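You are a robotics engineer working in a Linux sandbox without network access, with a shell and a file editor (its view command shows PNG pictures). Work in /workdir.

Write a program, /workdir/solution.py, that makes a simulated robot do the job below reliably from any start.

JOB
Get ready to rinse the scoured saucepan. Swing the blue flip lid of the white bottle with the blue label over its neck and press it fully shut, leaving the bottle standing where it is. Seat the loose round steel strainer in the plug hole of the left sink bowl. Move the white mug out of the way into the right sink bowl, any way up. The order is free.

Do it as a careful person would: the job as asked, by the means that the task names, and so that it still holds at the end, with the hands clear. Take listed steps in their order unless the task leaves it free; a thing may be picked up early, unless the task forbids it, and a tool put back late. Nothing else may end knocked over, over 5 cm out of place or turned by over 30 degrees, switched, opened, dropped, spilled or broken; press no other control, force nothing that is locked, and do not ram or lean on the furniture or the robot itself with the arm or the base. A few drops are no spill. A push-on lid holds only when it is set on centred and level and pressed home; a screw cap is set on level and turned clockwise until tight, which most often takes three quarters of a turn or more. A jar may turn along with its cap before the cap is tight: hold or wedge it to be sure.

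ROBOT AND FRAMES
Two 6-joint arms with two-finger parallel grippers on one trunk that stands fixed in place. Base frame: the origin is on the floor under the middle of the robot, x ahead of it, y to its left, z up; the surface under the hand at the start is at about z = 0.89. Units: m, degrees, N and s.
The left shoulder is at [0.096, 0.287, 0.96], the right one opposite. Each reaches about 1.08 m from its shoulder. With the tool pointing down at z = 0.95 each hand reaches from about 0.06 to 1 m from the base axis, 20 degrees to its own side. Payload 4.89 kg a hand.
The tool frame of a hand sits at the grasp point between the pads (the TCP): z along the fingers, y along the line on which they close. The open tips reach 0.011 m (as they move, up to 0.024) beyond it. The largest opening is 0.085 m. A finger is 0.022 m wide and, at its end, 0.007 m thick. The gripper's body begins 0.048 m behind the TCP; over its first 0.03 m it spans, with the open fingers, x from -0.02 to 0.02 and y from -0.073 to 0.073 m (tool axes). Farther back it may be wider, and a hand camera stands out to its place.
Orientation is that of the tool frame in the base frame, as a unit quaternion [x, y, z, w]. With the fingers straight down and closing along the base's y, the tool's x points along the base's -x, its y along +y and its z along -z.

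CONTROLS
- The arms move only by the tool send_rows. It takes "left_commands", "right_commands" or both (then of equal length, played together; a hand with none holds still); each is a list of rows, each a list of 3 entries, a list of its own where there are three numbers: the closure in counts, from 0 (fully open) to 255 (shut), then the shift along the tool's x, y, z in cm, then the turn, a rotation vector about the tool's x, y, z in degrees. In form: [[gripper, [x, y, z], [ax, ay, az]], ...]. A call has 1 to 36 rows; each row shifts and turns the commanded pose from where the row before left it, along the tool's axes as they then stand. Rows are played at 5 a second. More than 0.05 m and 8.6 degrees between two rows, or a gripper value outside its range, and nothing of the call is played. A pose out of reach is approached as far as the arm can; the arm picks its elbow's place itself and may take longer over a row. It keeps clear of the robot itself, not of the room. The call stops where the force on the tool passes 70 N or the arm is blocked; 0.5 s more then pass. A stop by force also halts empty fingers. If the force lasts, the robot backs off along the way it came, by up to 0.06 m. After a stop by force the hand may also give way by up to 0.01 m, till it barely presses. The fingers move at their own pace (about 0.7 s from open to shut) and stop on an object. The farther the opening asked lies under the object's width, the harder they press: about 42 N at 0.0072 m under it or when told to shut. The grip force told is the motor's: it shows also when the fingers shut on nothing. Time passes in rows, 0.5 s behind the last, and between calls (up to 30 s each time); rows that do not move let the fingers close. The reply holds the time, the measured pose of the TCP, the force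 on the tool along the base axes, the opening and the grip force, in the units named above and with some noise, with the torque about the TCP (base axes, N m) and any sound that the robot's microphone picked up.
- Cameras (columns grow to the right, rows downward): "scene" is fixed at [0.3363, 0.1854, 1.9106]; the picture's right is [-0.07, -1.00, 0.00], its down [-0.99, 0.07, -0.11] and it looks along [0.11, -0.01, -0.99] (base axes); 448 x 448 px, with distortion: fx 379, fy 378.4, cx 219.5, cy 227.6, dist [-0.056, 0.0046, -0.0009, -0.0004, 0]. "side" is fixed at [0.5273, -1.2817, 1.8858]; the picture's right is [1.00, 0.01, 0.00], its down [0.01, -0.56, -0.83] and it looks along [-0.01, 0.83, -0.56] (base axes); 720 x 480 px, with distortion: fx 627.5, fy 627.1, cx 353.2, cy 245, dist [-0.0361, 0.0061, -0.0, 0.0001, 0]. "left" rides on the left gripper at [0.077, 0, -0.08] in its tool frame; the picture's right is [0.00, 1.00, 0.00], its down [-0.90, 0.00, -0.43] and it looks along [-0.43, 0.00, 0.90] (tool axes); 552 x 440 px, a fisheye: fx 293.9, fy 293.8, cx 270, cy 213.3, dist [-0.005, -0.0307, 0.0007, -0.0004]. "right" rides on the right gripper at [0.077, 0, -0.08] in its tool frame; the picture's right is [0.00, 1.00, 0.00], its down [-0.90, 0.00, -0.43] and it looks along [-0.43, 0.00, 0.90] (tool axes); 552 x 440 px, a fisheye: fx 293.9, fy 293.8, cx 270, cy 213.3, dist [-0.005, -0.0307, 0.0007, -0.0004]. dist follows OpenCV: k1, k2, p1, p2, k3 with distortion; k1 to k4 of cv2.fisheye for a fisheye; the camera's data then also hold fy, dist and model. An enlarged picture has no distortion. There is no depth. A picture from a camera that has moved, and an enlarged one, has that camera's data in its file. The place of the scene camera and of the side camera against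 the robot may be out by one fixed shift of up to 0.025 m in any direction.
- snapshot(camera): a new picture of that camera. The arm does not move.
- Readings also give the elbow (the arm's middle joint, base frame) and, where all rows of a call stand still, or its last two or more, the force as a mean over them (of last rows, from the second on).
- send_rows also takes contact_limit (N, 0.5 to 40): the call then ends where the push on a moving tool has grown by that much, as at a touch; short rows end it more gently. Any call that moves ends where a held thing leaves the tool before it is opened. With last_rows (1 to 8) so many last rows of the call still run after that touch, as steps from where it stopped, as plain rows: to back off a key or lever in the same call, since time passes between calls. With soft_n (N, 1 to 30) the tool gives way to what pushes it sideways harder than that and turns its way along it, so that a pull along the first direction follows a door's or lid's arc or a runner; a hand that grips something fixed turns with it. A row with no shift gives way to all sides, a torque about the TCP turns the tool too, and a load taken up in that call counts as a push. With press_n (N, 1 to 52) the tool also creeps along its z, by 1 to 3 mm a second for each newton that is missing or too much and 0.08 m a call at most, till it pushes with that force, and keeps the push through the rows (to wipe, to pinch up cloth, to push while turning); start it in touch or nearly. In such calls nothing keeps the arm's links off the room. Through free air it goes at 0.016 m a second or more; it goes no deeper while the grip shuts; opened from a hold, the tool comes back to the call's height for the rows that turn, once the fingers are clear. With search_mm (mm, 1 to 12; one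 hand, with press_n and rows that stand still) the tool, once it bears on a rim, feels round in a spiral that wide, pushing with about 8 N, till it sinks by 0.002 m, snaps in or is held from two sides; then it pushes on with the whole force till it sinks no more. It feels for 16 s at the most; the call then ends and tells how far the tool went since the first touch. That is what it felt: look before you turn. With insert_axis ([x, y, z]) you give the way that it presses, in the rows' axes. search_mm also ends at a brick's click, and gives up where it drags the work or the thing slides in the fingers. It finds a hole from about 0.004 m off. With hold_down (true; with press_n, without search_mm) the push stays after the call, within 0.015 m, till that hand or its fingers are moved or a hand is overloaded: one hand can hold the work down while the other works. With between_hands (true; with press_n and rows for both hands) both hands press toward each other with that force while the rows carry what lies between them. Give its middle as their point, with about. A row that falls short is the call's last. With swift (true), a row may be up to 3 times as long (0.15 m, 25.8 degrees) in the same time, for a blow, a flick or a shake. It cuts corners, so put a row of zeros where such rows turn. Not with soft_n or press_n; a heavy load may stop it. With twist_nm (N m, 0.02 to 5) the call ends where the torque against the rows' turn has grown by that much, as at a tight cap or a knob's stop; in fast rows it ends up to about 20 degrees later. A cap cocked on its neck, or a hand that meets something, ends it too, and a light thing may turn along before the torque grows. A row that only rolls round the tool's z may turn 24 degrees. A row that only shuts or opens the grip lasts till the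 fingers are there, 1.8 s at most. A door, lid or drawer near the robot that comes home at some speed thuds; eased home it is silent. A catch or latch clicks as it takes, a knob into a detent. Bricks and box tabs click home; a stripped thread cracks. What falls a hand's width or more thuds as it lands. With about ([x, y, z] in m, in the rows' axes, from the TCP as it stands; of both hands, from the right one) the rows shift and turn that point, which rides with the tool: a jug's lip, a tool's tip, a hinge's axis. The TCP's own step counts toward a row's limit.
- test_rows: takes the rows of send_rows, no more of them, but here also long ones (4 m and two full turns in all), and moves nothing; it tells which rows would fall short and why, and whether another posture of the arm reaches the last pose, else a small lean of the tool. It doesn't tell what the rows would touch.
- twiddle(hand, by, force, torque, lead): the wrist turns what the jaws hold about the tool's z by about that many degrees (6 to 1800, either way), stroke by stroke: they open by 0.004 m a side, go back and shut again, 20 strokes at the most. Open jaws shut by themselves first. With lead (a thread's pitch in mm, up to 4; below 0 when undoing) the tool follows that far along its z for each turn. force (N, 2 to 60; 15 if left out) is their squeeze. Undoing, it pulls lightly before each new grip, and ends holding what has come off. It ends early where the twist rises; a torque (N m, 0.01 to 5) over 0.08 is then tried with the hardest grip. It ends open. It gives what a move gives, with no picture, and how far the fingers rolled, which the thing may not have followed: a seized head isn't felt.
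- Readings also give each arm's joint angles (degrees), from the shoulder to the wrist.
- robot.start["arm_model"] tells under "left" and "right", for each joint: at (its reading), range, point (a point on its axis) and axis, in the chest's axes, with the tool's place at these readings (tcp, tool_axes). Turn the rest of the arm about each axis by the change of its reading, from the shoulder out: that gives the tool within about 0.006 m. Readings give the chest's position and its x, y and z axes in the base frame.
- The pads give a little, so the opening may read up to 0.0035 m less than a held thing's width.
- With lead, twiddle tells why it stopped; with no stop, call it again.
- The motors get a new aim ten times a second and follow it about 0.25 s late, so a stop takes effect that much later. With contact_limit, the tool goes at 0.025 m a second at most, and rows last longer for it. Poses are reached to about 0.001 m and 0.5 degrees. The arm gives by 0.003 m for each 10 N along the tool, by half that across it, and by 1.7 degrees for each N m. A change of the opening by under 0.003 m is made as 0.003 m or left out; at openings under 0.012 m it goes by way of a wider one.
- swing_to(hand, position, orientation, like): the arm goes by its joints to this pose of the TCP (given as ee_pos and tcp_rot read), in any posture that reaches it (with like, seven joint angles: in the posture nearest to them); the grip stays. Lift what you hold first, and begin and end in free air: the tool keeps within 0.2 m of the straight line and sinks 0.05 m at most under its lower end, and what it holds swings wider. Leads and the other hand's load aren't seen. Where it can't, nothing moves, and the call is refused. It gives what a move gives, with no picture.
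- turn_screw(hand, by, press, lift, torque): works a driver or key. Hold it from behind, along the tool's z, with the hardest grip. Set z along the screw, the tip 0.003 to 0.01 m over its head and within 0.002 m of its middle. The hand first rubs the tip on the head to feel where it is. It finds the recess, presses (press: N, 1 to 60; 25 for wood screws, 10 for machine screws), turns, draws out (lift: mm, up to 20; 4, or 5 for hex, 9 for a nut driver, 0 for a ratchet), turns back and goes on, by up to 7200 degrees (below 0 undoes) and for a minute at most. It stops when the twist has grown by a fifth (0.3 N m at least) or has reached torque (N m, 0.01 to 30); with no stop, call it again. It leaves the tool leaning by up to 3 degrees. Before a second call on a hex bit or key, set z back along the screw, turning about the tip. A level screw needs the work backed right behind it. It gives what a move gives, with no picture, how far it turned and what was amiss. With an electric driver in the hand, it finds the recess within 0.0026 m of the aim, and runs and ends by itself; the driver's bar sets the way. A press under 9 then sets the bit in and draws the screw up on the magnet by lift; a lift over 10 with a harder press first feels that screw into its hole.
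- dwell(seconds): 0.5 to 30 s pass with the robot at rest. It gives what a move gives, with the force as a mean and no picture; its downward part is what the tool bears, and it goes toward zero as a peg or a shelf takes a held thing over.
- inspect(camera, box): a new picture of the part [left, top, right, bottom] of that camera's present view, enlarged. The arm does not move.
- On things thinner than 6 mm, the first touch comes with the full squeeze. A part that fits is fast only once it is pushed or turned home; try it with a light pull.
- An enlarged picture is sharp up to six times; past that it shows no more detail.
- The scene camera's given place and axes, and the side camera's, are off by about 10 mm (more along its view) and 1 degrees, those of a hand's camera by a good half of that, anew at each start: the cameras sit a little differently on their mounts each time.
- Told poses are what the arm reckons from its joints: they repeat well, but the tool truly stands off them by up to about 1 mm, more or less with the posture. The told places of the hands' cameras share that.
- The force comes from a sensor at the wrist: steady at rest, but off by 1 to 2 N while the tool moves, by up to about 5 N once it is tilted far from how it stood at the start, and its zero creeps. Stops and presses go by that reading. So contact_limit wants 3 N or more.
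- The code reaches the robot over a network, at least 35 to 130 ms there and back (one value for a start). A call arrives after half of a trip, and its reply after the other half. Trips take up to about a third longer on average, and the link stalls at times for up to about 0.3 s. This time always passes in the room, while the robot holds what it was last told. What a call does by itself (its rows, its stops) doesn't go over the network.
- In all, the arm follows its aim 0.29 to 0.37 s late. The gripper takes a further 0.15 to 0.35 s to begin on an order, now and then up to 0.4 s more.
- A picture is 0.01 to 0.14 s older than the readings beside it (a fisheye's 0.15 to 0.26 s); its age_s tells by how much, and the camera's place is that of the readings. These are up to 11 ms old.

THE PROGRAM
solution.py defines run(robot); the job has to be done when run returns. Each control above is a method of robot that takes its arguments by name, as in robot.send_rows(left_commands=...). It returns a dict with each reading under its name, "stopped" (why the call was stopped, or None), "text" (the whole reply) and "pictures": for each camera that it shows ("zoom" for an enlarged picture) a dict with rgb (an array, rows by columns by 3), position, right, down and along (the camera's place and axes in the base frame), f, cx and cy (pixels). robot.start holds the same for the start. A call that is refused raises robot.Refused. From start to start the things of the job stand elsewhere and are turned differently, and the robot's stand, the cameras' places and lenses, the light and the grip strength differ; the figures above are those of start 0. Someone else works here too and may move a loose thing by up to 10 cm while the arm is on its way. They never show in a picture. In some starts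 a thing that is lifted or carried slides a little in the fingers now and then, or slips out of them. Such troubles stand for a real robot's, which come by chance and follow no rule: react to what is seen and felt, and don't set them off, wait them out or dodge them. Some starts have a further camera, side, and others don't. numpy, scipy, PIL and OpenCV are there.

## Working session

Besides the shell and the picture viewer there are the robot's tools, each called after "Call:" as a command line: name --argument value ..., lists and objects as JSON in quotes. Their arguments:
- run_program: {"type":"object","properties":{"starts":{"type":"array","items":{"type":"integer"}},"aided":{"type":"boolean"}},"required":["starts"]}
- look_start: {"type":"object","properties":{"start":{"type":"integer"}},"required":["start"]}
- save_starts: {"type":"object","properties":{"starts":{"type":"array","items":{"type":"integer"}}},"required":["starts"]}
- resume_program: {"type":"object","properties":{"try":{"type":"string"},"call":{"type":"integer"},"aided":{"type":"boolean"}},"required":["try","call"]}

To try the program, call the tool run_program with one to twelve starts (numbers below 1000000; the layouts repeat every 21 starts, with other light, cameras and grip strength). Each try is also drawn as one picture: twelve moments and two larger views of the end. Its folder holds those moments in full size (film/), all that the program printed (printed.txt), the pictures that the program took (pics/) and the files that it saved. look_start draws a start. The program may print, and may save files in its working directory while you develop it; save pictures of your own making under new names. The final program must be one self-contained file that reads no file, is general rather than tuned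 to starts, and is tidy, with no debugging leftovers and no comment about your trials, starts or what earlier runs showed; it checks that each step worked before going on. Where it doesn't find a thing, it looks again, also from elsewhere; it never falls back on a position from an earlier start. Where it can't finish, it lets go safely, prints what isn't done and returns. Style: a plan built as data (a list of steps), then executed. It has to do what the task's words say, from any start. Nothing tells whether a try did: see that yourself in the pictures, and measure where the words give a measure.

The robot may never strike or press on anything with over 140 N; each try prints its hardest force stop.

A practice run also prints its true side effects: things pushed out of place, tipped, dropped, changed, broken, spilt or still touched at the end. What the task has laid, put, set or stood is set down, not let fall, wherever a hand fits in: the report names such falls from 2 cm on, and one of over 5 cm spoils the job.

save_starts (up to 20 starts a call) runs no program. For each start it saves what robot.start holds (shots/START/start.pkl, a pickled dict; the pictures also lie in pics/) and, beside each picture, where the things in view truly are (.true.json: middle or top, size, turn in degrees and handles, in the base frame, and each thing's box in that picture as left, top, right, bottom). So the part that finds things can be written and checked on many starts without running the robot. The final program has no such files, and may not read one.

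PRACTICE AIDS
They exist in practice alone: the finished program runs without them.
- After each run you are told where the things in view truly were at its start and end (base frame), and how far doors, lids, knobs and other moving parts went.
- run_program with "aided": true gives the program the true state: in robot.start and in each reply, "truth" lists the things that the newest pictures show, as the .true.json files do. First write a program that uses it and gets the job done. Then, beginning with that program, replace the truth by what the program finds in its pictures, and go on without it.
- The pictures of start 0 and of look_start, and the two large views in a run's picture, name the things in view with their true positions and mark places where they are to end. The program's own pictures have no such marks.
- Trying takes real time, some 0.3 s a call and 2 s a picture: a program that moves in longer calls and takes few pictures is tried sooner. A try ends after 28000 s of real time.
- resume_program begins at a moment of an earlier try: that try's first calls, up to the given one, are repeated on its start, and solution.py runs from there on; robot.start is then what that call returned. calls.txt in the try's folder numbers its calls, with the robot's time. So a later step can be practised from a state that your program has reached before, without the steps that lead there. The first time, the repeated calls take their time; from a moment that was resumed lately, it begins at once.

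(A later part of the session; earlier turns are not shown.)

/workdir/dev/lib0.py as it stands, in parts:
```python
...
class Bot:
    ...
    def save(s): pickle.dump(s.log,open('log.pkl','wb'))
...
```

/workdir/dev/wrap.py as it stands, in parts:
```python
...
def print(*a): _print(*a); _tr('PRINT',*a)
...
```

Call:
run_program --starts '[1011,1012,1013,1014,1015,1016,1017,1018,1019,1020,1021,1022]'

```text
start 1011: the program ran to its end; ended at 393 s after 239 calls; force stops 0; side effects: none; picture: runs/030_start1011/film.png
truly, at the start (base frame, m): cream cleaner flip lid middle [0.623, 0.07, 0.995], turned to 120.0 degrees (shut 0.0, open 150.0); sink strainer middle [0.275, 0.368, 0.91], turned -90.0 degrees; left plug hole top [0.534, 0.435, 0.749], turned -90.0 degrees; mug middle [0.46, 0.308, 0.813], turned 102.0 degrees; right sink bowl top [0.544, -0.001, 0.773], turned -90.0 degrees; tap spout middle [0.641, 0.244, 0.954], turned to 0.0 degrees (shut 0.0, open 113.0); tap lever middle [0.671, 0.17, 0.988], turned to -0.0 degrees (shut 0.0, open 24.0); cream cleaner middle [0.59, 0.07, 0.876], turned -90.0 degrees; tap heat control middle [0.683, 0.181, 0.963], turned to 45.0 degrees (shut 45.0, open -45.0); sponge middle [0.45, -0.295, 0.916]; saucepan middle [0.538, 0.372, 0.818], turned 134.0 degrees
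truly, at the end (base frame, m): 
truly, parts that move: cream cleaner flip lid turns from 0 (shut) to 150 (open) degrees: 120 at the start, -0 to 120 on the way, -0 at the end; tap spout turns from 0 (shut) to 113 (open) degrees: 0 at the start, 0 to 0 on the way, 0 at the end; tap lever turns from 0 (shut) to 24 (open) degrees: -0 at the start, -0 to -0 on the way, -0 at the end; tap heat control turns from 45 (shut) to -45 (open) degrees: 45 at the start, 45 to 45 on the way, 45 at the end; soap pump slides from 0 (shut) to 13 (open) mm: -0 at the start, -0 to -0 on the way, -0 at the end
move the mug into the right bowl: stopped in row 11 (left hand): the held thing left the tool; the commanded pose is now the measured one
All done.

start 1012: the program ran to its end; ended at 350 s after 213 calls; force stops 0; side effects: none; picture: runs/030_start1012/film.png
truly, at the start (base frame, m): cream cleaner flip lid middle [0.623, 0.02, 0.995], turned to 120.0 degrees (shut 0.0, open 150.0); sink strainer middle [0.275, 0.318, 0.91], turned -90.0 degrees; left plug hole top [0.534, 0.385, 0.749], turned -90.0 degrees; mug middle [0.46, 0.258, 0.813], turned 102.0 degrees; right sink bowl top [0.544, -0.051, 0.773], turned -90.0 degrees; tap lever middle [0.671, 0.12, 0.988], turned to -0.0 degrees (shut 0.0, open 24.0); cream cleaner middle [0.59, 0.02, 0.876], turned -90.0 degrees; tap heat control middle [0.683, 0.131, 0.963], turned to 45.0 degrees (shut 45.0, open -45.0); tap spout middle [0.641, 0.194, 0.954], turned to 0.0 degrees (shut 0.0, open 113.0); soap pump middle [0.751, -0.175, 0.976], slid to -0.0 (shut 0.0, open 0.013); saucepan middle [0.538, 0.322, 0.818], turned 134.0 degrees; drinking glass middle [0.615, 0.419, 0.829], turned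 -90.0 degrees; sponge middle [0.45, -0.345, 0.916]; washing-up liquid middle [0.665, -0.345, 1.012], turned -15.0 degrees; steel scourer middle [0.563, -0.344, 0.915]
truly, at the end (base frame, m): cream cleaner flip lid middle [0.59, 0.02, 0.983], turned to -0.0 degrees (shut 0.0, open 150.0); sink strainer middle [0.535, 0.384, 0.759], turned -136.0 degrees; left plug hole top [0.534, 0.385, 0.749], turned -90.0 degrees; mug middle [0.463, 0.022, 0.814], turned 103.0 degrees; right sink bowl top [0.544, -0.051, 0.773], turned -90.0 degrees; tap lever middle [0.671, 0.12, 0.988], turned to -0.0 degrees (shut 0.0, open 24.0); tap spout middle [0.641, 0.194, 0.954], turned to 0.0 degrees (shut 0.0, open 113.0); tap heat control middle [0.683, 0.131, 0.963], turned to 45.0 degrees (shut 45.0, open -45.0); sponge middle [0.45, -0.345, 0.916]; cream cleaner middle [0.59, 0.02, 0.876], turned -90.0 degrees; steel scourer middle [0.563, -0.344, 0.915]; saucepan middle [0.538, 0.322, 0.818], turned 134.0 degrees; washing-up liquid middle [0.665, -0.345, 1.012], turned -15.0 degrees; dish rack middle [0.678, -0.64, 0.966], turned -90.0 degrees; drinking glass middle [0.615, 0.419, 0.829], turned -90.0 degrees
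truly, parts that move: cream cleaner flip lid turns from 0 (shut) to 150 (open) degrees: 120 at the start, -0 to 120 on the way, -0 at the end; tap lever turns from 0 (shut) to 24 (open) degrees: -0 at the start, -0 to -0 on the way, -0 at the end; tap heat control turns from 45 (shut) to -45 (open) degrees: 45 at the start, 45 to 45 on the way, 45 at the end; tap spout turns from 0 (shut) to 113 (open) degrees: 0 at the start, 0 to 0 on the way, 0 at the end; soap pump slides from 0 (shut) to 13 (open) mm: -0 at the start, -0 to -0 on the way, -0 at the end; left sink cupboard door turns from 0 (shut) to 80 (open) degrees: 0 at the start, 0 to 0 on the way, 0 at the end; lamp switch turns from -8 (shut) to 8 (open) degrees: 8 at the start, 8 to 8 on the way, 8 at the end
All done.

start 1013: the program ran to its end; ended at 344 s after 207 calls; force stops 0; side effects: none; picture: runs/030_start1013/film.png
truly, at the start (base frame, m): cream cleaner flip lid middle [0.673, 0.02, 0.995], turned to 120.0 degrees (shut 0.0, open 150.0); sink strainer middle [0.325, 0.318, 0.91], turned -90.0 degrees; left plug hole top [0.584, 0.385, 0.749], turned -90.0 degrees; mug middle [0.51, 0.258, 0.813], turned 102.0 degrees; right sink bowl top [0.594, -0.051, 0.773], turned -90.0 degrees; tap spout middle [0.691, 0.194, 0.954], turned to 0.0 degrees (shut 0.0, open 113.0); saucepan middle [0.588, 0.322, 0.818], turned 134.0 degrees; drinking glass middle [0.665, 0.419, 0.829], turned -90.0 degrees; tap lever middle [0.721, 0.12, 0.988], turned to -0.0 degrees (shut 0.0, open 24.0); tap heat control middle [0.733, 0.131, 0.963], turned to 45.0 degrees (shut 45.0, open -45.0)
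truly, at the end (base frame, m): cream cleaner flip lid middle [0.64, 0.02, 0.983], turned to -0.0 degrees (shut 0.0, open 150.0); sink strainer middle [0.585, 0.383, 0.759], turned -86.0 degrees; left plug hole top [0.584, 0.385, 0.749], turned -90.0 degrees; mug middle [0.535, -0.006, 0.814], turned 77.0 degrees; right sink bowl top [0.594, -0.051, 0.773], turned -90.0 degrees; tap spout middle [0.691, 0.194, 0.954], turned to 0.0 degrees (shut 0.0, open 113.0); tap lever middle [0.721, 0.12, 0.988], turned to -0.0 degrees (shut 0.0, open 24.0); sponge middle [0.5, -0.345, 0.916]; tap heat control middle [0.733, 0.131, 0.963], turned to 45.0 degrees (shut 45.0, open -45.0); cream cleaner middle [0.64, 0.02, 0.876], turned -90.0 degrees; saucepan middle [0.588, 0.322, 0.818], turned 134.0 degrees; dishwasher program dial middle [0.305, -0.61, 0.777], turned to 0.0 degrees (shut 0.0, open 240.0); steel scourer middle [0.613, -0.344, 0.915]; washing-up liquid middle [0.715, -0.345, 1.012], turned -15.0 degrees
truly, parts that move: cream cleaner flip lid turns from 0 (shut) to 150 (open) degrees: 120 at the start, -0 to 120 on the way, -0 at the end; tap spout turns from 0 (shut) to 113 (open) degrees: 0 at the start, 0 to 0 on the way, 0 at the end; tap lever turns from 0 (shut) to 24 (open) degrees: -0 at the start, -0 to -0 on the way, -0 at the end; tap heat control turns from 45 (shut) to -45 (open) degrees: 45 at the start, 45 to 45 on the way, 45 at the end; soap pump slides from 0 (shut) to 13 (open) mm: -0 at the start, -0 to -0 on the way, -0 at the end; left sink cupboard door turns from 0 (shut) to 80 (open) degrees: 0 at the start, 0 to 0 on the way, 0 at the end; right sink cupboard door turns from 0 (shut) to 108 (open) degrees: 0 at the start, 0 to 0 on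 the way, 0 at the end; dishwasher program dial turns from 0 (shut) to 240 (open) degrees: 0 at the start, 0 to 0 on the way, 0 at the end
All done.

start 1014: the program ran to its end; ended at 336 s after 214 calls; force stops 0; side effects: none; picture: runs/030_start1014/film.png
truly, at the start (base frame, m): cream cleaner flip lid middle [0.623, 0.02, 0.995], turned to 120.0 degrees (shut 0.0, open 150.0); sink strainer middle [0.275, 0.318, 0.91], turned -90.0 degrees; left plug hole top [0.534, 0.385, 0.749], turned -90.0 degrees; mug middle [0.46, 0.258, 0.813], turned 102.0 degrees; right sink bowl top [0.544, -0.051, 0.773], turned -90.0 degrees; tap spout middle [0.641, 0.194, 0.954], turned to 0.0 degrees (shut 0.0, open 113.0); tap lever middle [0.671, 0.12, 0.988], turned to -0.0 degrees (shut 0.0, open 24.0); saucepan middle [0.538, 0.322, 0.818], turned 134.0 degrees; tap heat control middle [0.683, 0.131, 0.963], turned to 45.0 degrees (shut 45.0, open -45.0); drinking glass middle [0.615, 0.419, 0.829], turned -90.0 degrees; cream cleaner middle [0.59, 0.02, 0.876], turned -90.0 degrees; sponge middle [0.45, -0.345, 0.916]
truly, at the end (base frame, m): cream cleaner flip lid middle [0.589, 0.02, 0.983], turned to -0.0 degrees (shut 0.0, open 150.0); sink strainer middle [0.535, 0.383, 0.759], turned -131.0 degrees; left plug hole top [0.534, 0.385, 0.749], turned -90.0 degrees; mug middle [0.486, 0.009, 0.814], turned 73.0 degrees; right sink bowl top [0.544, -0.051, 0.773], turned -90.0 degrees; tap lever middle [0.671, 0.12, 0.988], turned to -0.0 degrees (shut 0.0, open 24.0); tap spout middle [0.641, 0.194, 0.954], turned to 0.0 degrees (shut 0.0, open 113.0); tap heat control middle [0.683, 0.131, 0.963], turned to 45.0 degrees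 (shut 45.0, open -45.0); sponge middle [0.45, -0.345, 0.916]; cream cleaner middle [0.59, 0.02, 0.876], turned -90.0 degrees; steel scourer middle [0.563, -0.344, 0.915]; saucepan middle [0.538, 0.322, 0.818], turned 134.0 degrees; dishwasher program dial middle [0.255, -0.61, 0.777], turned to 0.0 degrees (shut 0.0, open 240.0); washing-up liquid middle [0.665, -0.345, 1.012], turned -15.0 degrees; dish rack middle [0.678, -0.64, 0.966], turned -90.0 degrees; drinking glass middle [0.615, 0.419, 0.829], turned -90.0 degrees
truly, parts that move: cream cleaner flip lid turns from 0 (shut) to 150 (open) degrees: 120 at the start, -0 to 120 on the way, -0 at the end; tap spout turns from 0 (shut) to 113 (open) degrees: 0 at the start, 0 to 0 on the way, 0 at the end; tap lever turns from 0 (shut) to 24 (open) degrees: -0 at the start, -0 to -0 on the way, -0 at the end; tap heat control turns from 45 (shut) to -45 (open) degrees: 45 at the start, 45 to 45 on the way, 45 at the end; soap pump slides from 0 (shut) to 13 (open) mm: -0 at the start, -0 to -0 on the way, -0 at the end; left sink cupboard door turns from 0 (shut) to 80 (open) degrees: 0 at the start, 0 to 0 on the way, 0 at the end; right sink cupboard door turns from 0 (shut) to 108 (open) degrees: 0 at the start, 0 to 0 on the way, 0 at the end; dishwasher program dial turns from 0 (shut) to 240 (open) degrees: 0 at the start, 0 to 0 on the way, 0 at the end
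All done.

start 1015: the program ran to its end; ended at 397 s after 247 calls; force stops 0; side effects: none; picture: runs/030_start1015/film.png
truly, at the start (base frame, m): cream cleaner flip lid middle [0.673, 0.02, 0.995], turned to 120.0 degrees (shut 0.0, open 150.0); sink strainer middle [0.325, 0.318, 0.91], turned -90.0 degrees; left plug hole top [0.584, 0.385, 0.749], turned -90.0 degrees; mug middle [0.51, 0.258, 0.813], turned 102.0 degrees; right sink bowl top [0.594, -0.051, 0.773], turned -90.0 degrees; tap spout middle [0.691, 0.194, 0.954], turned to 0.0 degrees (shut 0.0, open 113.0); tap lever middle [0.721, 0.12, 0.988], turned to -0.0 degrees (shut 0.0, open 24.0); tap heat control middle [0.733, 0.131, 0.963], turned to 45.0 degrees (shut 45.0, open -45.0); saucepan middle [0.588, 0.322, 0.818], turned 134.0 degrees; drinking glass middle [0.665, 0.419, 0.829], turned -90.0 degrees; sponge middle [0.5, -0.345, 0.916]
truly, at the end (base frame, m): cream cleaner flip lid middle [0.64, 0.02, 0.983], turned to -0.0 degrees (shut 0.0, open 150.0); sink strainer middle [0.582, 0.385, 0.759], turned -72.0 degrees; left plug hole top [0.584, 0.385, 0.749], turned -90.0 degrees; mug middle [0.512, 0.024, 0.814], turned 106.0 degrees; right sink bowl top [0.594, -0.051, 0.773], turned -90.0 degrees; tap spout middle [0.691, 0.194, 0.954], turned to 0.0 degrees (shut 0.0, open 113.0); tap lever middle [0.721, 0.12, 0.988], turned to -0.0 degrees (shut 0.0, open 24.0); sponge middle [0.5, -0.345, 0.916]; tap heat control middle [0.733, 0.131, 0.963], turned to 45.0 degrees (shut 45.0, open -45.0); cream cleaner middle [0.64, 0.02, 0.876], turned -90.0 degrees; saucepan middle [0.588, 0.322, 0.818], turned 134.0 degrees; dishwasher program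 dial middle [0.305, -0.61, 0.777], turned to 0.0 degrees (shut 0.0, open 240.0); steel scourer middle [0.613, -0.344, 0.915]; washing-up liquid middle [0.715, -0.345, 1.012], turned -15.0 degrees
truly, parts that move: cream cleaner flip lid turns from 0 (shut) to 150 (open) degrees: 120 at the start, -0 to 120 on the way, -0 at the end; tap spout turns from 0 (shut) to 113 (open) degrees: 0 at the start, 0 to 0 on the way, 0 at the end; tap lever turns from 0 (shut) to 24 (open) degrees: -0 at the start, -0 to -0 on the way, -0 at the end; tap heat control turns from 45 (shut) to -45 (open) degrees: 45 at the start, 45 to 45 on the way, 45 at the end; soap pump slides from 0 (shut) to 13 (open) mm: -0 at the start, -0 to -0 on the way, -0 at the end; left sink cupboard door turns from 0 (shut) to 80 (open) degrees: 0 at the start, 0 to 0 on the way, 0 at the end; lamp switch turns from -8 (shut) to 8 (open) degrees: 8 at the start, 8 to 8 on the way, 8 at the end; dishwasher program dial turns from 0 (shut) to 240 (open) degrees: 0 at the start, 0 to 0 on the way, 0 at the end
seat the strainer in the left plug hole: stopped in row 8 (left hand): the held thing left the tool; the commanded pose is now the measured one
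All done.

start 1016: the program ran to its end; ended at 344 s after 207 calls; force stops 0; side effects: none; picture: runs/030_start1016/film.png
truly, at the start (base frame, m): cream cleaner flip lid middle [0.673, 0.02, 0.995], turned to 120.0 degrees (shut 0.0, open 150.0); sink strainer middle [0.325, 0.318, 0.91], turned -90.0 degrees; left plug hole top [0.584, 0.385, 0.749], turned -90.0 degrees; mug middle [0.51, 0.258, 0.813], turned 102.0 degrees; right sink bowl top [0.594, -0.051, 0.773], turned -90.0 degrees; cream cleaner middle [0.64, 0.02, 0.876], turned -90.0 degrees; tap lever middle [0.721, 0.12, 0.988], turned to -0.0 degrees (shut 0.0, open 24.0); tap heat control middle [0.733, 0.131, 0.963], turned to 45.0 degrees (shut 45.0, open -45.0); sponge middle [0.5, -0.345, 0.916]; tap spout middle [0.691, 0.194, 0.954], turned to 0.0 degrees (shut 0.0, open 113.0); soap pump middle [0.801, -0.175, 0.976], slid to -0.0 (shut 0.0, open 0.013); steel scourer middle [0.613, -0.344, 0.915]; washing-up liquid middle [0.715, -0.345, 1.012], turned -15.0 degrees; saucepan middle [0.588, 0.322, 0.818], turned 134.0 degrees
truly, at the end (base frame, m): cream cleaner flip lid middle [0.64, 0.02, 0.983], turned to -0.0 degrees (shut 0.0, open 150.0); sink strainer middle [0.583, 0.384, 0.759], turned -89.0 degrees; left plug hole top [0.584, 0.385, 0.749], turned -90.0 degrees; mug middle [0.512, 0.023, 0.814], turned 106.0 degrees; right sink bowl top [0.594, -0.051, 0.773], turned -90.0 degrees; tap spout middle [0.691, 0.194, 0.954], turned to 0.0 degrees (shut 0.0, open 113.0); tap lever middle [0.721, 0.12, 0.988], turned to -0.0 degrees (shut 0.0, open 24.0); sponge middle [0.5, -0.345, 0.916]; tap heat control middle [0.733, 0.131, 0.963],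 turned to 45.0 degrees (shut 45.0, open -45.0); cream cleaner middle [0.64, 0.02, 0.876], turned -90.0 degrees; saucepan middle [0.588, 0.322, 0.818], turned 134.0 degrees; dishwasher program dial middle [0.305, -0.61, 0.777], turned to 0.0 degrees (shut 0.0, open 240.0); steel scourer middle [0.613, -0.344, 0.915]; washing-up liquid middle [0.715, -0.345, 1.012], turned -15.0 degrees
truly, parts that move: cream cleaner flip lid turns from 0 (shut) to 150 (open) degrees: 120 at the start, -0 to 120 on the way, -0 at the end; tap lever turns from 0 (shut) to 24 (open) degrees: -0 at the start, -0 to -0 on the way, -0 at the end; tap heat control turns from 45 (shut) to -45 (open) degrees: 45 at the start, 45 to 45 on the way, 45 at the end; tap spout turns from 0 (shut) to 113 (open) degrees: 0 at the start, 0 to 0 on the way, 0 at the end; soap pump slides from 0 (shut) to 13 (open) mm: -0 at the start, -0 to -0 on the way, -0 at the end; lamp switch turns from -8 (shut) to 8 (open) degrees: 8 at the start, 8 to 8 on the way, 8 at the end; dishwasher program dial turns from 0 (shut) to 240 (open) degrees: 0 at the start, 0 to 0 on the way, 0 at the end
All done.

start 1017: the program ran to its end; ended at 337 s after 208 calls; force stops 0; side effects: none; picture: runs/030_start1017/film.png
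truly, at the start (base frame, m): cream cleaner flip lid middle [0.673, 0.02, 0.995], turned to 120.0 degrees (shut 0.0, open 150.0); sink strainer middle [0.325, 0.318, 0.91], turned -90.0 degrees; left plug hole top [0.584, 0.385, 0.749], turned -90.0 degrees; mug middle [0.51, 0.258, 0.813], turned 102.0 degrees; right sink bowl top [0.594, -0.051, 0.773], turned -90.0 degrees; tap spout middle [0.691, 0.194, 0.954], turned to 0.0 degrees (shut 0.0, open 113.0); drinking glass middle [0.665, 0.419, 0.829], turned -90.0 degrees; saucepan middle [0.588, 0.322, 0.818], turned 134.0 degrees; sponge middle [0.5, -0.345, 0.916]; tap lever middle [0.721, 0.12, 0.988], turned to -0.0 degrees (shut 0.0, open 24.0); tap heat control middle [0.733, 0.131, 0.963], turned to 45.0 degrees (shut 45.0, open -45.0)
truly, at the end (base frame, m): cream cleaner flip lid middle [0.64, 0.02, 0.983], turned to -0.0 degrees (shut 0.0, open 150.0); sink strainer middle [0.584, 0.383, 0.759], turned -96.0 degrees; left plug hole top [0.584, 0.385, 0.749], turned -90.0 degrees; mug middle [0.512, 0.024, 0.814], turned 103.0 degrees; right sink bowl top [0.594, -0.051, 0.773], turned -90.0 degrees; tap spout middle [0.691, 0.194, 0.954], turned to 0.0 degrees (shut 0.0, open 113.0); tap lever middle [0.721, 0.12, 0.988], turned to -0.0 degrees (shut 0.0, open 24.0); sponge middle [0.5, -0.345, 0.916]; tap heat control middle [0.733, 0.131, 0.963], turned to 45.0 degrees (shut 45.0, open -45.0); cream cleaner middle [0.64, 0.02, 0.876], turned -90.0 degrees; saucepan middle [0.588, 0.322, 0.818], turned 134.0 degrees; dishwasher program dial middle [0.305, -0.61, 0.777], turned to 0.0 degrees (shut 0.0, open 240.0); steel scourer middle [0.613, -0.344, 0.915]; washing-up liquid middle [0.715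, -0.345, 1.012], turned -15.0 degrees
truly, parts that move: cream cleaner flip lid turns from 0 (shut) to 150 (open) degrees: 120 at the start, -0 to 120 on the way, -0 at the end; tap spout turns from 0 (shut) to 113 (open) degrees: 0 at the start, 0 to 0 on the way, 0 at the end; tap lever turns from 0 (shut) to 24 (open) degrees: -0 at the start, -0 to -0 on the way, -0 at the end; tap heat control turns from 45 (shut) to -45 (open) degrees: 45 at the start, 45 to 45 on the way, 45 at the end; soap pump slides from 0 (shut) to 13 (open) mm: -0 at the start, -0 to -0 on the way, -0 at the end; left sink cupboard door turns from 0 (shut) to 80 (open) degrees: 0 at the start, 0 to 0 on the way, 0 at the end; right sink cupboard door turns from 0 (shut) to 108 (open) degrees: 0 at the start, 0 to 0 on the way, 0 at the end; lamp switch turns from -8 (shut) to 8 (open) degrees: 8 at the start, 8 to 8 on the way, 8 at the end
All done.

start 1018: the program ran to its end; ended at 348 s after 208 calls; force stops 0; side effects: none; picture: runs/030_start1018/film.png
truly, at the start (base frame, m): cream cleaner flip lid middle [0.673, 0.02, 0.995], turned to 120.0 degrees (shut 0.0, open 150.0); sink strainer middle [0.325, 0.318, 0.91], turned -90.0 degrees; left plug hole top [0.584, 0.385, 0.749], turned -90.0 degrees; mug middle [0.51, 0.258, 0.813], turned 102.0 degrees; right sink bowl top [0.594, -0.051, 0.773], turned -90.0 degrees; sponge middle [0.5, -0.345, 0.916]; steel scourer middle [0.613, -0.344, 0.915]; cream cleaner middle [0.64, 0.02, 0.876], turned -90.0 degrees; washing-up liquid middle [0.715, -0.345, 1.012], turned -15.0 degrees; tap spout middle [0.691, 0.194, 0.954], turned to 0.0 degrees (shut 0.0, open 113.0); soap pump middle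 [0.801, -0.175, 0.976], slid to -0.0 (shut 0.0, open 0.013); tap lever middle [0.721, 0.12, 0.988], turned to -0.0 degrees (shut 0.0, open 24.0); tap heat control middle [0.733, 0.131, 0.963], turned to 45.0 degrees (shut 45.0, open -45.0)
truly, at the end (base frame, m): cream cleaner flip lid middle [0.64, 0.02, 0.983], turned to -0.0 degrees (shut 0.0, open 150.0); sink strainer middle [0.583, 0.386, 0.759], turned -88.0 degrees; left plug hole top [0.584, 0.385, 0.749], turned -90.0 degrees; mug middle [0.512, 0.025, 0.814], turned 103.0 degrees; right sink bowl top [0.594, -0.051, 0.773], turned -90.0 degrees; tap spout middle [0.691, 0.194, 0.954], turned to 0.0 degrees (shut 0.0, open 113.0); tap lever middle [0.721, 0.12, 0.988], turned to -0.0 degrees (shut 0.0, open 24.0); sponge middle [0.5, -0.345, 0.916]; tap heat control middle [0.733, 0.131, 0.963], turned to 45.0 degrees (shut 45.0, open -45.0); cream cleaner middle [0.64, 0.02, 0.876], turned -90.0 degrees; saucepan middle [0.588, 0.322, 0.818], turned 134.0 degrees; dishwasher program dial middle [0.305, -0.61, 0.777], turned to 0.0 degrees (shut 0.0, open 240.0); steel scourer middle [0.613, -0.344, 0.915]; washing-up liquid middle [0.715, -0.345, 1.012], turned -15.0 degrees
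truly, parts that move: cream cleaner flip lid turns from 0 (shut) to 150 (open) degrees: 120 at the start, -0 to 120 on the way, -0 at the end; tap spout turns from 0 (shut) to 113 (open) degrees: 0 at the start, 0 to 0 on the way, 0 at the end; soap pump slides from 0 (shut) to 13 (open) mm: -0 at the start, -0 to -0 on the way, -0 at the end; tap lever turns from 0 (shut) to 24 (open) degrees: -0 at the start, -0 to -0 on the way, -0 at the end; tap heat control turns from 45 (shut) to -45 (open) degrees: 45 at the start, 45 to 45 on the way, 45 at the end; left sink cupboard door turns from 0 (shut) to 80 (open) degrees: 0 at the start, 0 to 0 on the way, 0 at the end; right sink cupboard door turns from 0 (shut) to 108 (open) degrees: 0 at the start, 0 to 0 on the way, 0 at the end; dishwasher program dial turns from 0 (shut) to 240 (open) degrees: 0 at the start, 0 to 0 on the way, 0 at the end
All done.

start 1019: the program ran to its end; ended at 335 s after 212 calls; force stops 0; side effects: none; picture: runs/030_start1019/film.png
truly, at the start (base frame, m): cream cleaner flip lid middle [0.623, 0.07, 0.995], turned to 120.0 degrees (shut 0.0, open 150.0); sink strainer middle [0.275, 0.368, 0.91], turned -90.0 degrees; left plug hole top [0.534, 0.435, 0.749], turned -90.0 degrees; mug middle [0.46, 0.308, 0.813], turned 102.0 degrees; right sink bowl top [0.544, -0.001, 0.773], turned -90.0 degrees; sponge middle [0.45, -0.295, 0.916]; tap spout middle [0.641, 0.244, 0.954], turned to 0.0 degrees (shut 0.0, open 113.0); soap pump middle [0.751, -0.125, 0.976], slid to -0.0 (shut 0.0, open 0.013); washing-up liquid middle [0.665, -0.295, 1.012], turned -15.0 degrees; steel scourer middle [0.563, -0.294, 0.915]; cream cleaner middle [0.59,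 0.07, 0.876], turned -90.0 degrees; tap lever middle [0.671, 0.17, 0.988], turned to -0.0 degrees (shut 0.0, open 24.0); tap heat control middle [0.683, 0.181, 0.963], turned to 45.0 degrees (shut 45.0, open -45.0); saucepan middle [0.538, 0.372, 0.818], turned 134.0 degrees; drinking glass middle [0.615, 0.469, 0.829], turned -90.0 degrees
truly, at the end (base frame, m): cream cleaner flip lid middle [0.59, 0.07, 0.983], turned to -0.0 degrees (shut 0.0, open 150.0); sink strainer middle [0.533, 0.434, 0.759], turned -45.0 degrees; left plug hole top [0.534, 0.435, 0.749], turned -90.0 degrees; mug middle [0.462, 0.076, 0.814], turned 103.0 degrees; right sink bowl top [0.544, -0.001, 0.773], turned -90.0 degrees; tap lever middle [0.671, 0.17, 0.988], turned to -0.0 degrees (shut 0.0, open 24.0); tap spout middle [0.641, 0.244, 0.954], turned to 0.0 degrees (shut 0.0, open 113.0); tap heat control middle [0.683, 0.181, 0.963], turned to 45.0 degrees (shut 45.0, open -45.0); cream cleaner middle [0.59, 0.07, 0.876], turned -90.0 degrees; sponge middle [0.45, -0.295, 0.916]; saucepan middle [0.538, 0.372, 0.818], turned 134.0 degrees; steel scourer middle [0.563, -0.294, 0.915]; dish rack middle [0.678, -0.59, 0.966], turned -90.0 degrees; washing-up liquid middle [0.665, -0.295, 1.012], turned -15.0 degrees; drip tray middle [0.678, -0.59, 0.906], turned -90.0 degrees; soap pump middle [0.751, -0.125, 0.976], slid to -0.0 (shut 0.0, open 0.013)
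truly, parts that move: cream cleaner flip lid turns from 0 (shut) to 150 (open) degrees: 120 at the start, -0 to 120 on the way, -0 at the end; tap spout turns from 0 (shut) to 113 (open) degrees: 0 at the start, 0 to 0 on the way, 0 at the end; soap pump slides from 0 (shut) to 13 (open) mm: -0 at the start, -0 to -0 on the way, -0 at the end; tap lever turns from 0 (shut) to 24 (open) degrees: -0 at the start, -0 to -0 on the way, -0 at the end; tap heat control turns from 45 (shut) to -45 (open) degrees: 45 at the start, 45 to 45 on the way, 45 at the end; lamp switch turns from -8 (shut) to 8 (open) degrees: 8 at the start, 8 to 8 on the way, 8 at the end; left sink cupboard door turns from 0 (shut) to 80 (open) degrees: 0 at the start, 0 to 0 on the way, 0 at the end
All done.

start 1020: the program ran to its end; ended at 340 s after 207 calls; force stops 0; side effects: none; picture: runs/030_start1020/film.png
truly, at the start (base frame, m): cream cleaner flip lid middle [0.673, 0.02, 0.995], turned to 120.0 degrees (shut 0.0, open 150.0); sink strainer middle [0.325, 0.318, 0.91], turned -90.0 degrees; left plug hole top [0.584, 0.385, 0.749], turned -90.0 degrees; mug middle [0.51, 0.258, 0.813], turned 102.0 degrees; right sink bowl top [0.594, -0.051, 0.773], turned -90.0 degrees; dish rack middle [0.728, -0.64, 0.966], turned -90.0 degrees; drip tray middle [0.728, -0.64, 0.906], turned -90.0 degrees; tap spout middle [0.691, 0.194, 0.954], turned to 0.0 degrees (shut 0.0, open 113.0); washing-up liquid middle [0.715, -0.345, 1.012], turned -15.0 degrees; sponge middle [0.5, -0.345, 0.916]; saucepan middle [0.588, 0.322, 0.818], turned 134.0 degrees; lamp switch middle [0.1, 0.595, 1.03], turned to 8.0 degrees (shut -8.0, open 8.0); steel scourer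 middle [0.613, -0.344, 0.915]; drinking glass middle [0.665, 0.419, 0.829], turned -90.0 degrees; tap lever middle [0.721, 0.12, 0.988], turned to -0.0 degrees (shut 0.0, open 24.0)
truly, at the end (base frame, m): cream cleaner flip lid middle [0.64, 0.02, 0.983], turned to -0.0 degrees (shut 0.0, open 150.0); sink strainer middle [0.582, 0.386, 0.759], turned -90.0 degrees; left plug hole top [0.584, 0.385, 0.749], turned -90.0 degrees; mug middle [0.513, 0.024, 0.814], turned 102.0 degrees; right sink bowl top [0.594, -0.051, 0.773], turned -90.0 degrees; tap spout middle [0.691, 0.194, 0.954], turned to 0.0 degrees (shut 0.0, open 113.0); tap lever middle [0.721, 0.12, 0.988], turned to -0.0 degrees (shut 0.0, open 24.0); sponge middle [0.5, -0.345, 0.916]; tap heat control middle [0.733, 0.131, 0.963], turned to 45.0 degrees (shut 45.0, open -45.0); cream cleaner middle [0.64, 0.02, 0.876], turned -90.0 degrees; saucepan middle [0.588, 0.322, 0.818], turned 134.0 degrees; dishwasher program dial middle [0.305, -0.61, 0.777], turned to 0.0 degrees (shut 0.0, open 240.0); steel scourer middle [0.613, -0.344, 0.915]; washing-up liquid middle [0.715, -0.345, 1.012], turned -15.0 degrees
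truly, parts that move: cream cleaner flip lid turns from 0 (shut) to 150 (open) degrees: 120 at the start, -0 to 120 on the way, -0 at the end; tap spout turns from 0 (shut) to 113 (open) degrees: 0 at the start, 0 to 0 on the way, 0 at the end; lamp switch turns from -8 (shut) to 8 (open) degrees: 8 at the start, 8 to 8 on the way, 8 at the end; tap lever turns from 0 (shut) to 24 (open) degrees: -0 at the start, -0 to -0 on the way, -0 at the end; tap heat control turns from 45 (shut) to -45 (open) degrees: 45 at the start, 45 to 45 on the way, 45 at the end; soap pump slides from 0 (shut) to 13 (open) mm: -0 at the start, -0 to -0 on the way, -0 at the end; left sink cupboard door turns from 0 (shut) to 80 (open) degrees: 0 at the start, 0 to 0 on the way, 0 at the end; right sink cupboard door turns from 0 (shut) to 108 (open) degrees: 0 at the start, 0 to 0 on the way, 0 at the end
All done.

start 1021: the program ran to its end; ended at 324 s after 207 calls; force stops 0; side effects: none; picture: runs/030_start1021/film.png
truly, at the start (base frame, m): cream cleaner flip lid middle [0.673, 0.02, 0.995], turned to 120.0 degrees (shut 0.0, open 150.0); sink strainer middle [0.325, 0.318, 0.91], turned -90.0 degrees; left plug hole top [0.584, 0.385, 0.749], turned -90.0 degrees; mug middle [0.51, 0.258, 0.813], turned 102.0 degrees; right sink bowl top [0.594, -0.051, 0.773], turned -90.0 degrees; sponge middle [0.5, -0.345, 0.916]; steel scourer middle [0.613, -0.344, 0.915]; tap spout middle [0.691, 0.194, 0.954], turned to 0.0 degrees (shut 0.0, open 113.0); dish rack middle [0.728, -0.64, 0.966], turned -90.0 degrees; washing-up liquid middle [0.715, -0.345, 1.012], turned -15.0 degrees; drip tray middle [0.728, -0.64, 0.906], turned -90.0 degrees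; tap lever middle [0.721, 0.12, 0.988], turned to -0.0 degrees (shut 0.0, open 24.0); saucepan middle [0.588, 0.322, 0.818], turned 134.0 degrees; drinking glass middle [0.665, 0.419, 0.829], turned -90.0 degrees; tap heat control middle [0.733, 0.131, 0.963], turned to 45.0 degrees (shut 45.0, open -45.0)
truly, at the end (base frame, m): cream cleaner flip lid middle [0.64, 0.02, 0.983], turned to -0.0 degrees (shut 0.0, open 150.0); sink strainer middle [0.583, 0.384, 0.759], turned -90.0 degrees; left plug hole top [0.584, 0.385, 0.749], turned -90.0 degrees; mug middle [0.535, 0.009, 0.814], turned 73.0 degrees; right sink bowl top [0.594, -0.051, 0.773], turned -90.0 degrees; tap spout middle [0.691, 0.194, 0.954], turned to 0.0 degrees (shut 0.0, open 113.0); tap lever middle [0.721, 0.12, 0.988], turned to -0.0 degrees (shut 0.0, open 24.0); sponge middle [0.5, -0.345, 0.916]; tap heat control middle [0.733, 0.131, 0.963], turned to 45.0 degrees (shut 45.0, open -45.0); cream cleaner middle [0.64, 0.02, 0.876], turned -90.0 degrees; saucepan middle [0.588, 0.322, 0.818], turned 134.0 degrees; dishwasher program dial middle [0.305, -0.61, 0.777], turned to 0.0 degrees (shut 0.0, open 240.0); steel scourer middle [0.613, -0.344, 0.915]; washing-up liquid middle [0.715, -0.345, 1.012], turned -15.0 degrees
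truly, parts that move: cream cleaner flip lid turns from 0 (shut) to 150 (open) degrees: 120 at the start, -0 to 120 on the way, -0 at the end; tap spout turns from 0 (shut) to 113 (open) degrees: 0 at the start, 0 to 0 on the way, 0 at the end; tap lever turns from 0 (shut) to 24 (open) degrees: -0 at the start, -0 to -0 on the way, -0 at the end; tap heat control turns from 45 (shut) to -45 (open) degrees: 45 at the start, 45 to 45 on the way, 45 at the end; soap pump slides from 0 (shut) to 13 (open) mm: -0 at the start, -0 to -0 on the way, -0 at the end; lamp switch turns from -8 (shut) to 8 (open) degrees: 8 at the start, 8 to 8 on the way, 8 at the end; dishwasher program dial turns from 0 (shut) to 240 (open) degrees: 0 at the start, 0 to 0 on the way, 0 at the end
All done.

start 1022: the program ran to its end; ended at 406 s after 250 calls; force stops 0; side effects: none; picture: runs/030_start1022/film.png
truly, at the start (base frame, m): cream cleaner flip lid middle [0.623, 0.07, 0.995], turned to 120.0 degrees (shut 0.0, open 150.0); sink strainer middle [0.275, 0.368, 0.91], turned -90.0 degrees; left plug hole top [0.534, 0.435, 0.749], turned -90.0 degrees; mug middle [0.46, 0.308, 0.813], turned 102.0 degrees; right sink bowl top [0.544, -0.001, 0.773], turned -90.0 degrees; tap lever middle [0.671, 0.17, 0.988], turned to -0.0 degrees (shut 0.0, open 24.0); cream cleaner middle [0.59, 0.07, 0.876], turned -90.0 degrees; soap pump middle [0.751, -0.125, 0.976], slid to -0.0 (shut 0.0, open 0.013); sponge middle [0.45, -0.295, 0.916]; washing-up liquid middle [0.665, -0.295, 1.012], turned -15.0 degrees; steel scourer middle [0.563, -0.294, 0.915]; tap heat control middle [0.683, 0.181, 0.963], turned to 45.0 degrees (shut 45.0, open -45.0);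 tap spout middle [0.641, 0.244, 0.954], turned to 0.0 degrees (shut 0.0, open 113.0); saucepan middle [0.538, 0.372, 0.818], turned 134.0 degrees; lamp switch middle [0.05, 0.645, 1.03], turned to 8.0 degrees (shut -8.0, open 8.0)
truly, at the end (base frame, m): cream cleaner flip lid middle [0.59, 0.07, 0.983], turned to 0.0 degrees (shut 0.0, open 150.0); sink strainer middle [0.534, 0.433, 0.759], turned -67.0 degrees; left plug hole top [0.534, 0.435, 0.749], turned -90.0 degrees; mug middle [0.462, 0.075, 0.814], turned 103.0 degrees; right sink bowl top [0.544, -0.001, 0.773], turned -90.0 degrees; tap lever middle [0.671, 0.17, 0.988], turned to -0.0 degrees (shut 0.0, open 24.0); tap spout middle [0.641, 0.244, 0.954], turned to 0.0 degrees (shut 0.0, open 113.0); tap heat control middle [0.683, 0.181, 0.963], turned to 45.0 degrees (shut 45.0, open -45.0); cream cleaner middle [0.59, 0.07, 0.876], turned -90.0 degrees; sponge middle [0.45, -0.295, 0.916]; saucepan middle [0.538, 0.372, 0.818], turned 134.0 degrees; dish rack middle [0.678, -0.59, 0.966], turned -90.0 degrees; washing-up liquid middle [0.665, -0.295, 1.012], turned -15.0 degrees; drip tray middle [0.678, -0.59, 0.906], turned -90.0 degrees; soap pump middle [0.751, -0.125, 0.976], slid to -0.0 (shut 0.0, open 0.013)
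truly, parts that move: cream cleaner flip lid turns from 0 (shut) to 150 (open) degrees: 120 at the start, 0 to 120 on the way, 0 at the end; tap lever turns from 0 (shut) to 24 (open) degrees: -0 at the start, -0 to -0 on the way, -0 at the end; soap pump slides from 0 (shut) to 13 (open) mm: -0 at the start, -0 to -0 on the way, -0 at the end; tap heat control turns from 45 (shut) to -45 (open) degrees: 45 at the start, 45 to 45 on the way, 45 at the end; tap spout turns from 0 (shut) to 113 (open) degrees: 0 at the start, 0 to 0 on the way, 0 at the end; lamp switch turns from -8 (shut) to 8 (open) degrees: 8 at the start, 8 to 8 on the way, 8 at the end; left sink cupboard door turns from 0 (shut) to 80 (open) degrees: 0 at the start, 0 to 0 on the way, 0 at the end
seat the strainer in the left plug hole: stopped in row 7 (left hand): the held thing left the tool; the commanded pose is now the measured one
All done.
```

```bash
cd /workdir; md5sum solution.py; python3 - <<'E'
import glob
from PIL import Image, ImageDraw
runs=['030_start1011','024_start1000','024_start1007','024_start1009']
W=330; out=Image.new('RGB',(W*4,W*4))
for j,r in enumerate(runs):
    z=sorted(glob.glob(f'runs/{r}/pics/*zoom*.png')); f=sorted(glob.glob(f'runs/{r}/film/*.png'))
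    print(r,len(z),[x.split('/')[-1] for x in f[-4:]])
    for i,p in enumerate([*z[-3:],f[11] if len(f)>11 else f[-1]]):
        im=Image.open(p).convert('RGB').resize((W,W)); ImageDraw.Draw(im).text((3,3),r[-4:]+' '+p.split('/')[-1],fill=(255,255,0)); out.paste(im,(i*W,j*W))
out.save('dev/o2.png')
E
```

```text
db4167d7de73372b579d9c4f7da8b8ff  solution.py
030_start1011 39 ['08_219s.png', '09_276s.png', '10_324s.png', '11_393s.png']
024_start1000 35 ['08_194s.png', '09_228s.png', '10_290s.png', '11_336s.png']
024_start1007 35 ['08_197s.png', '09_237s.png', '10_297s.png', '11_337s.png']
024_start1009 35 ['08_200s.png', '09_238s.png', '10_299s.png', '11_339s.png']
```

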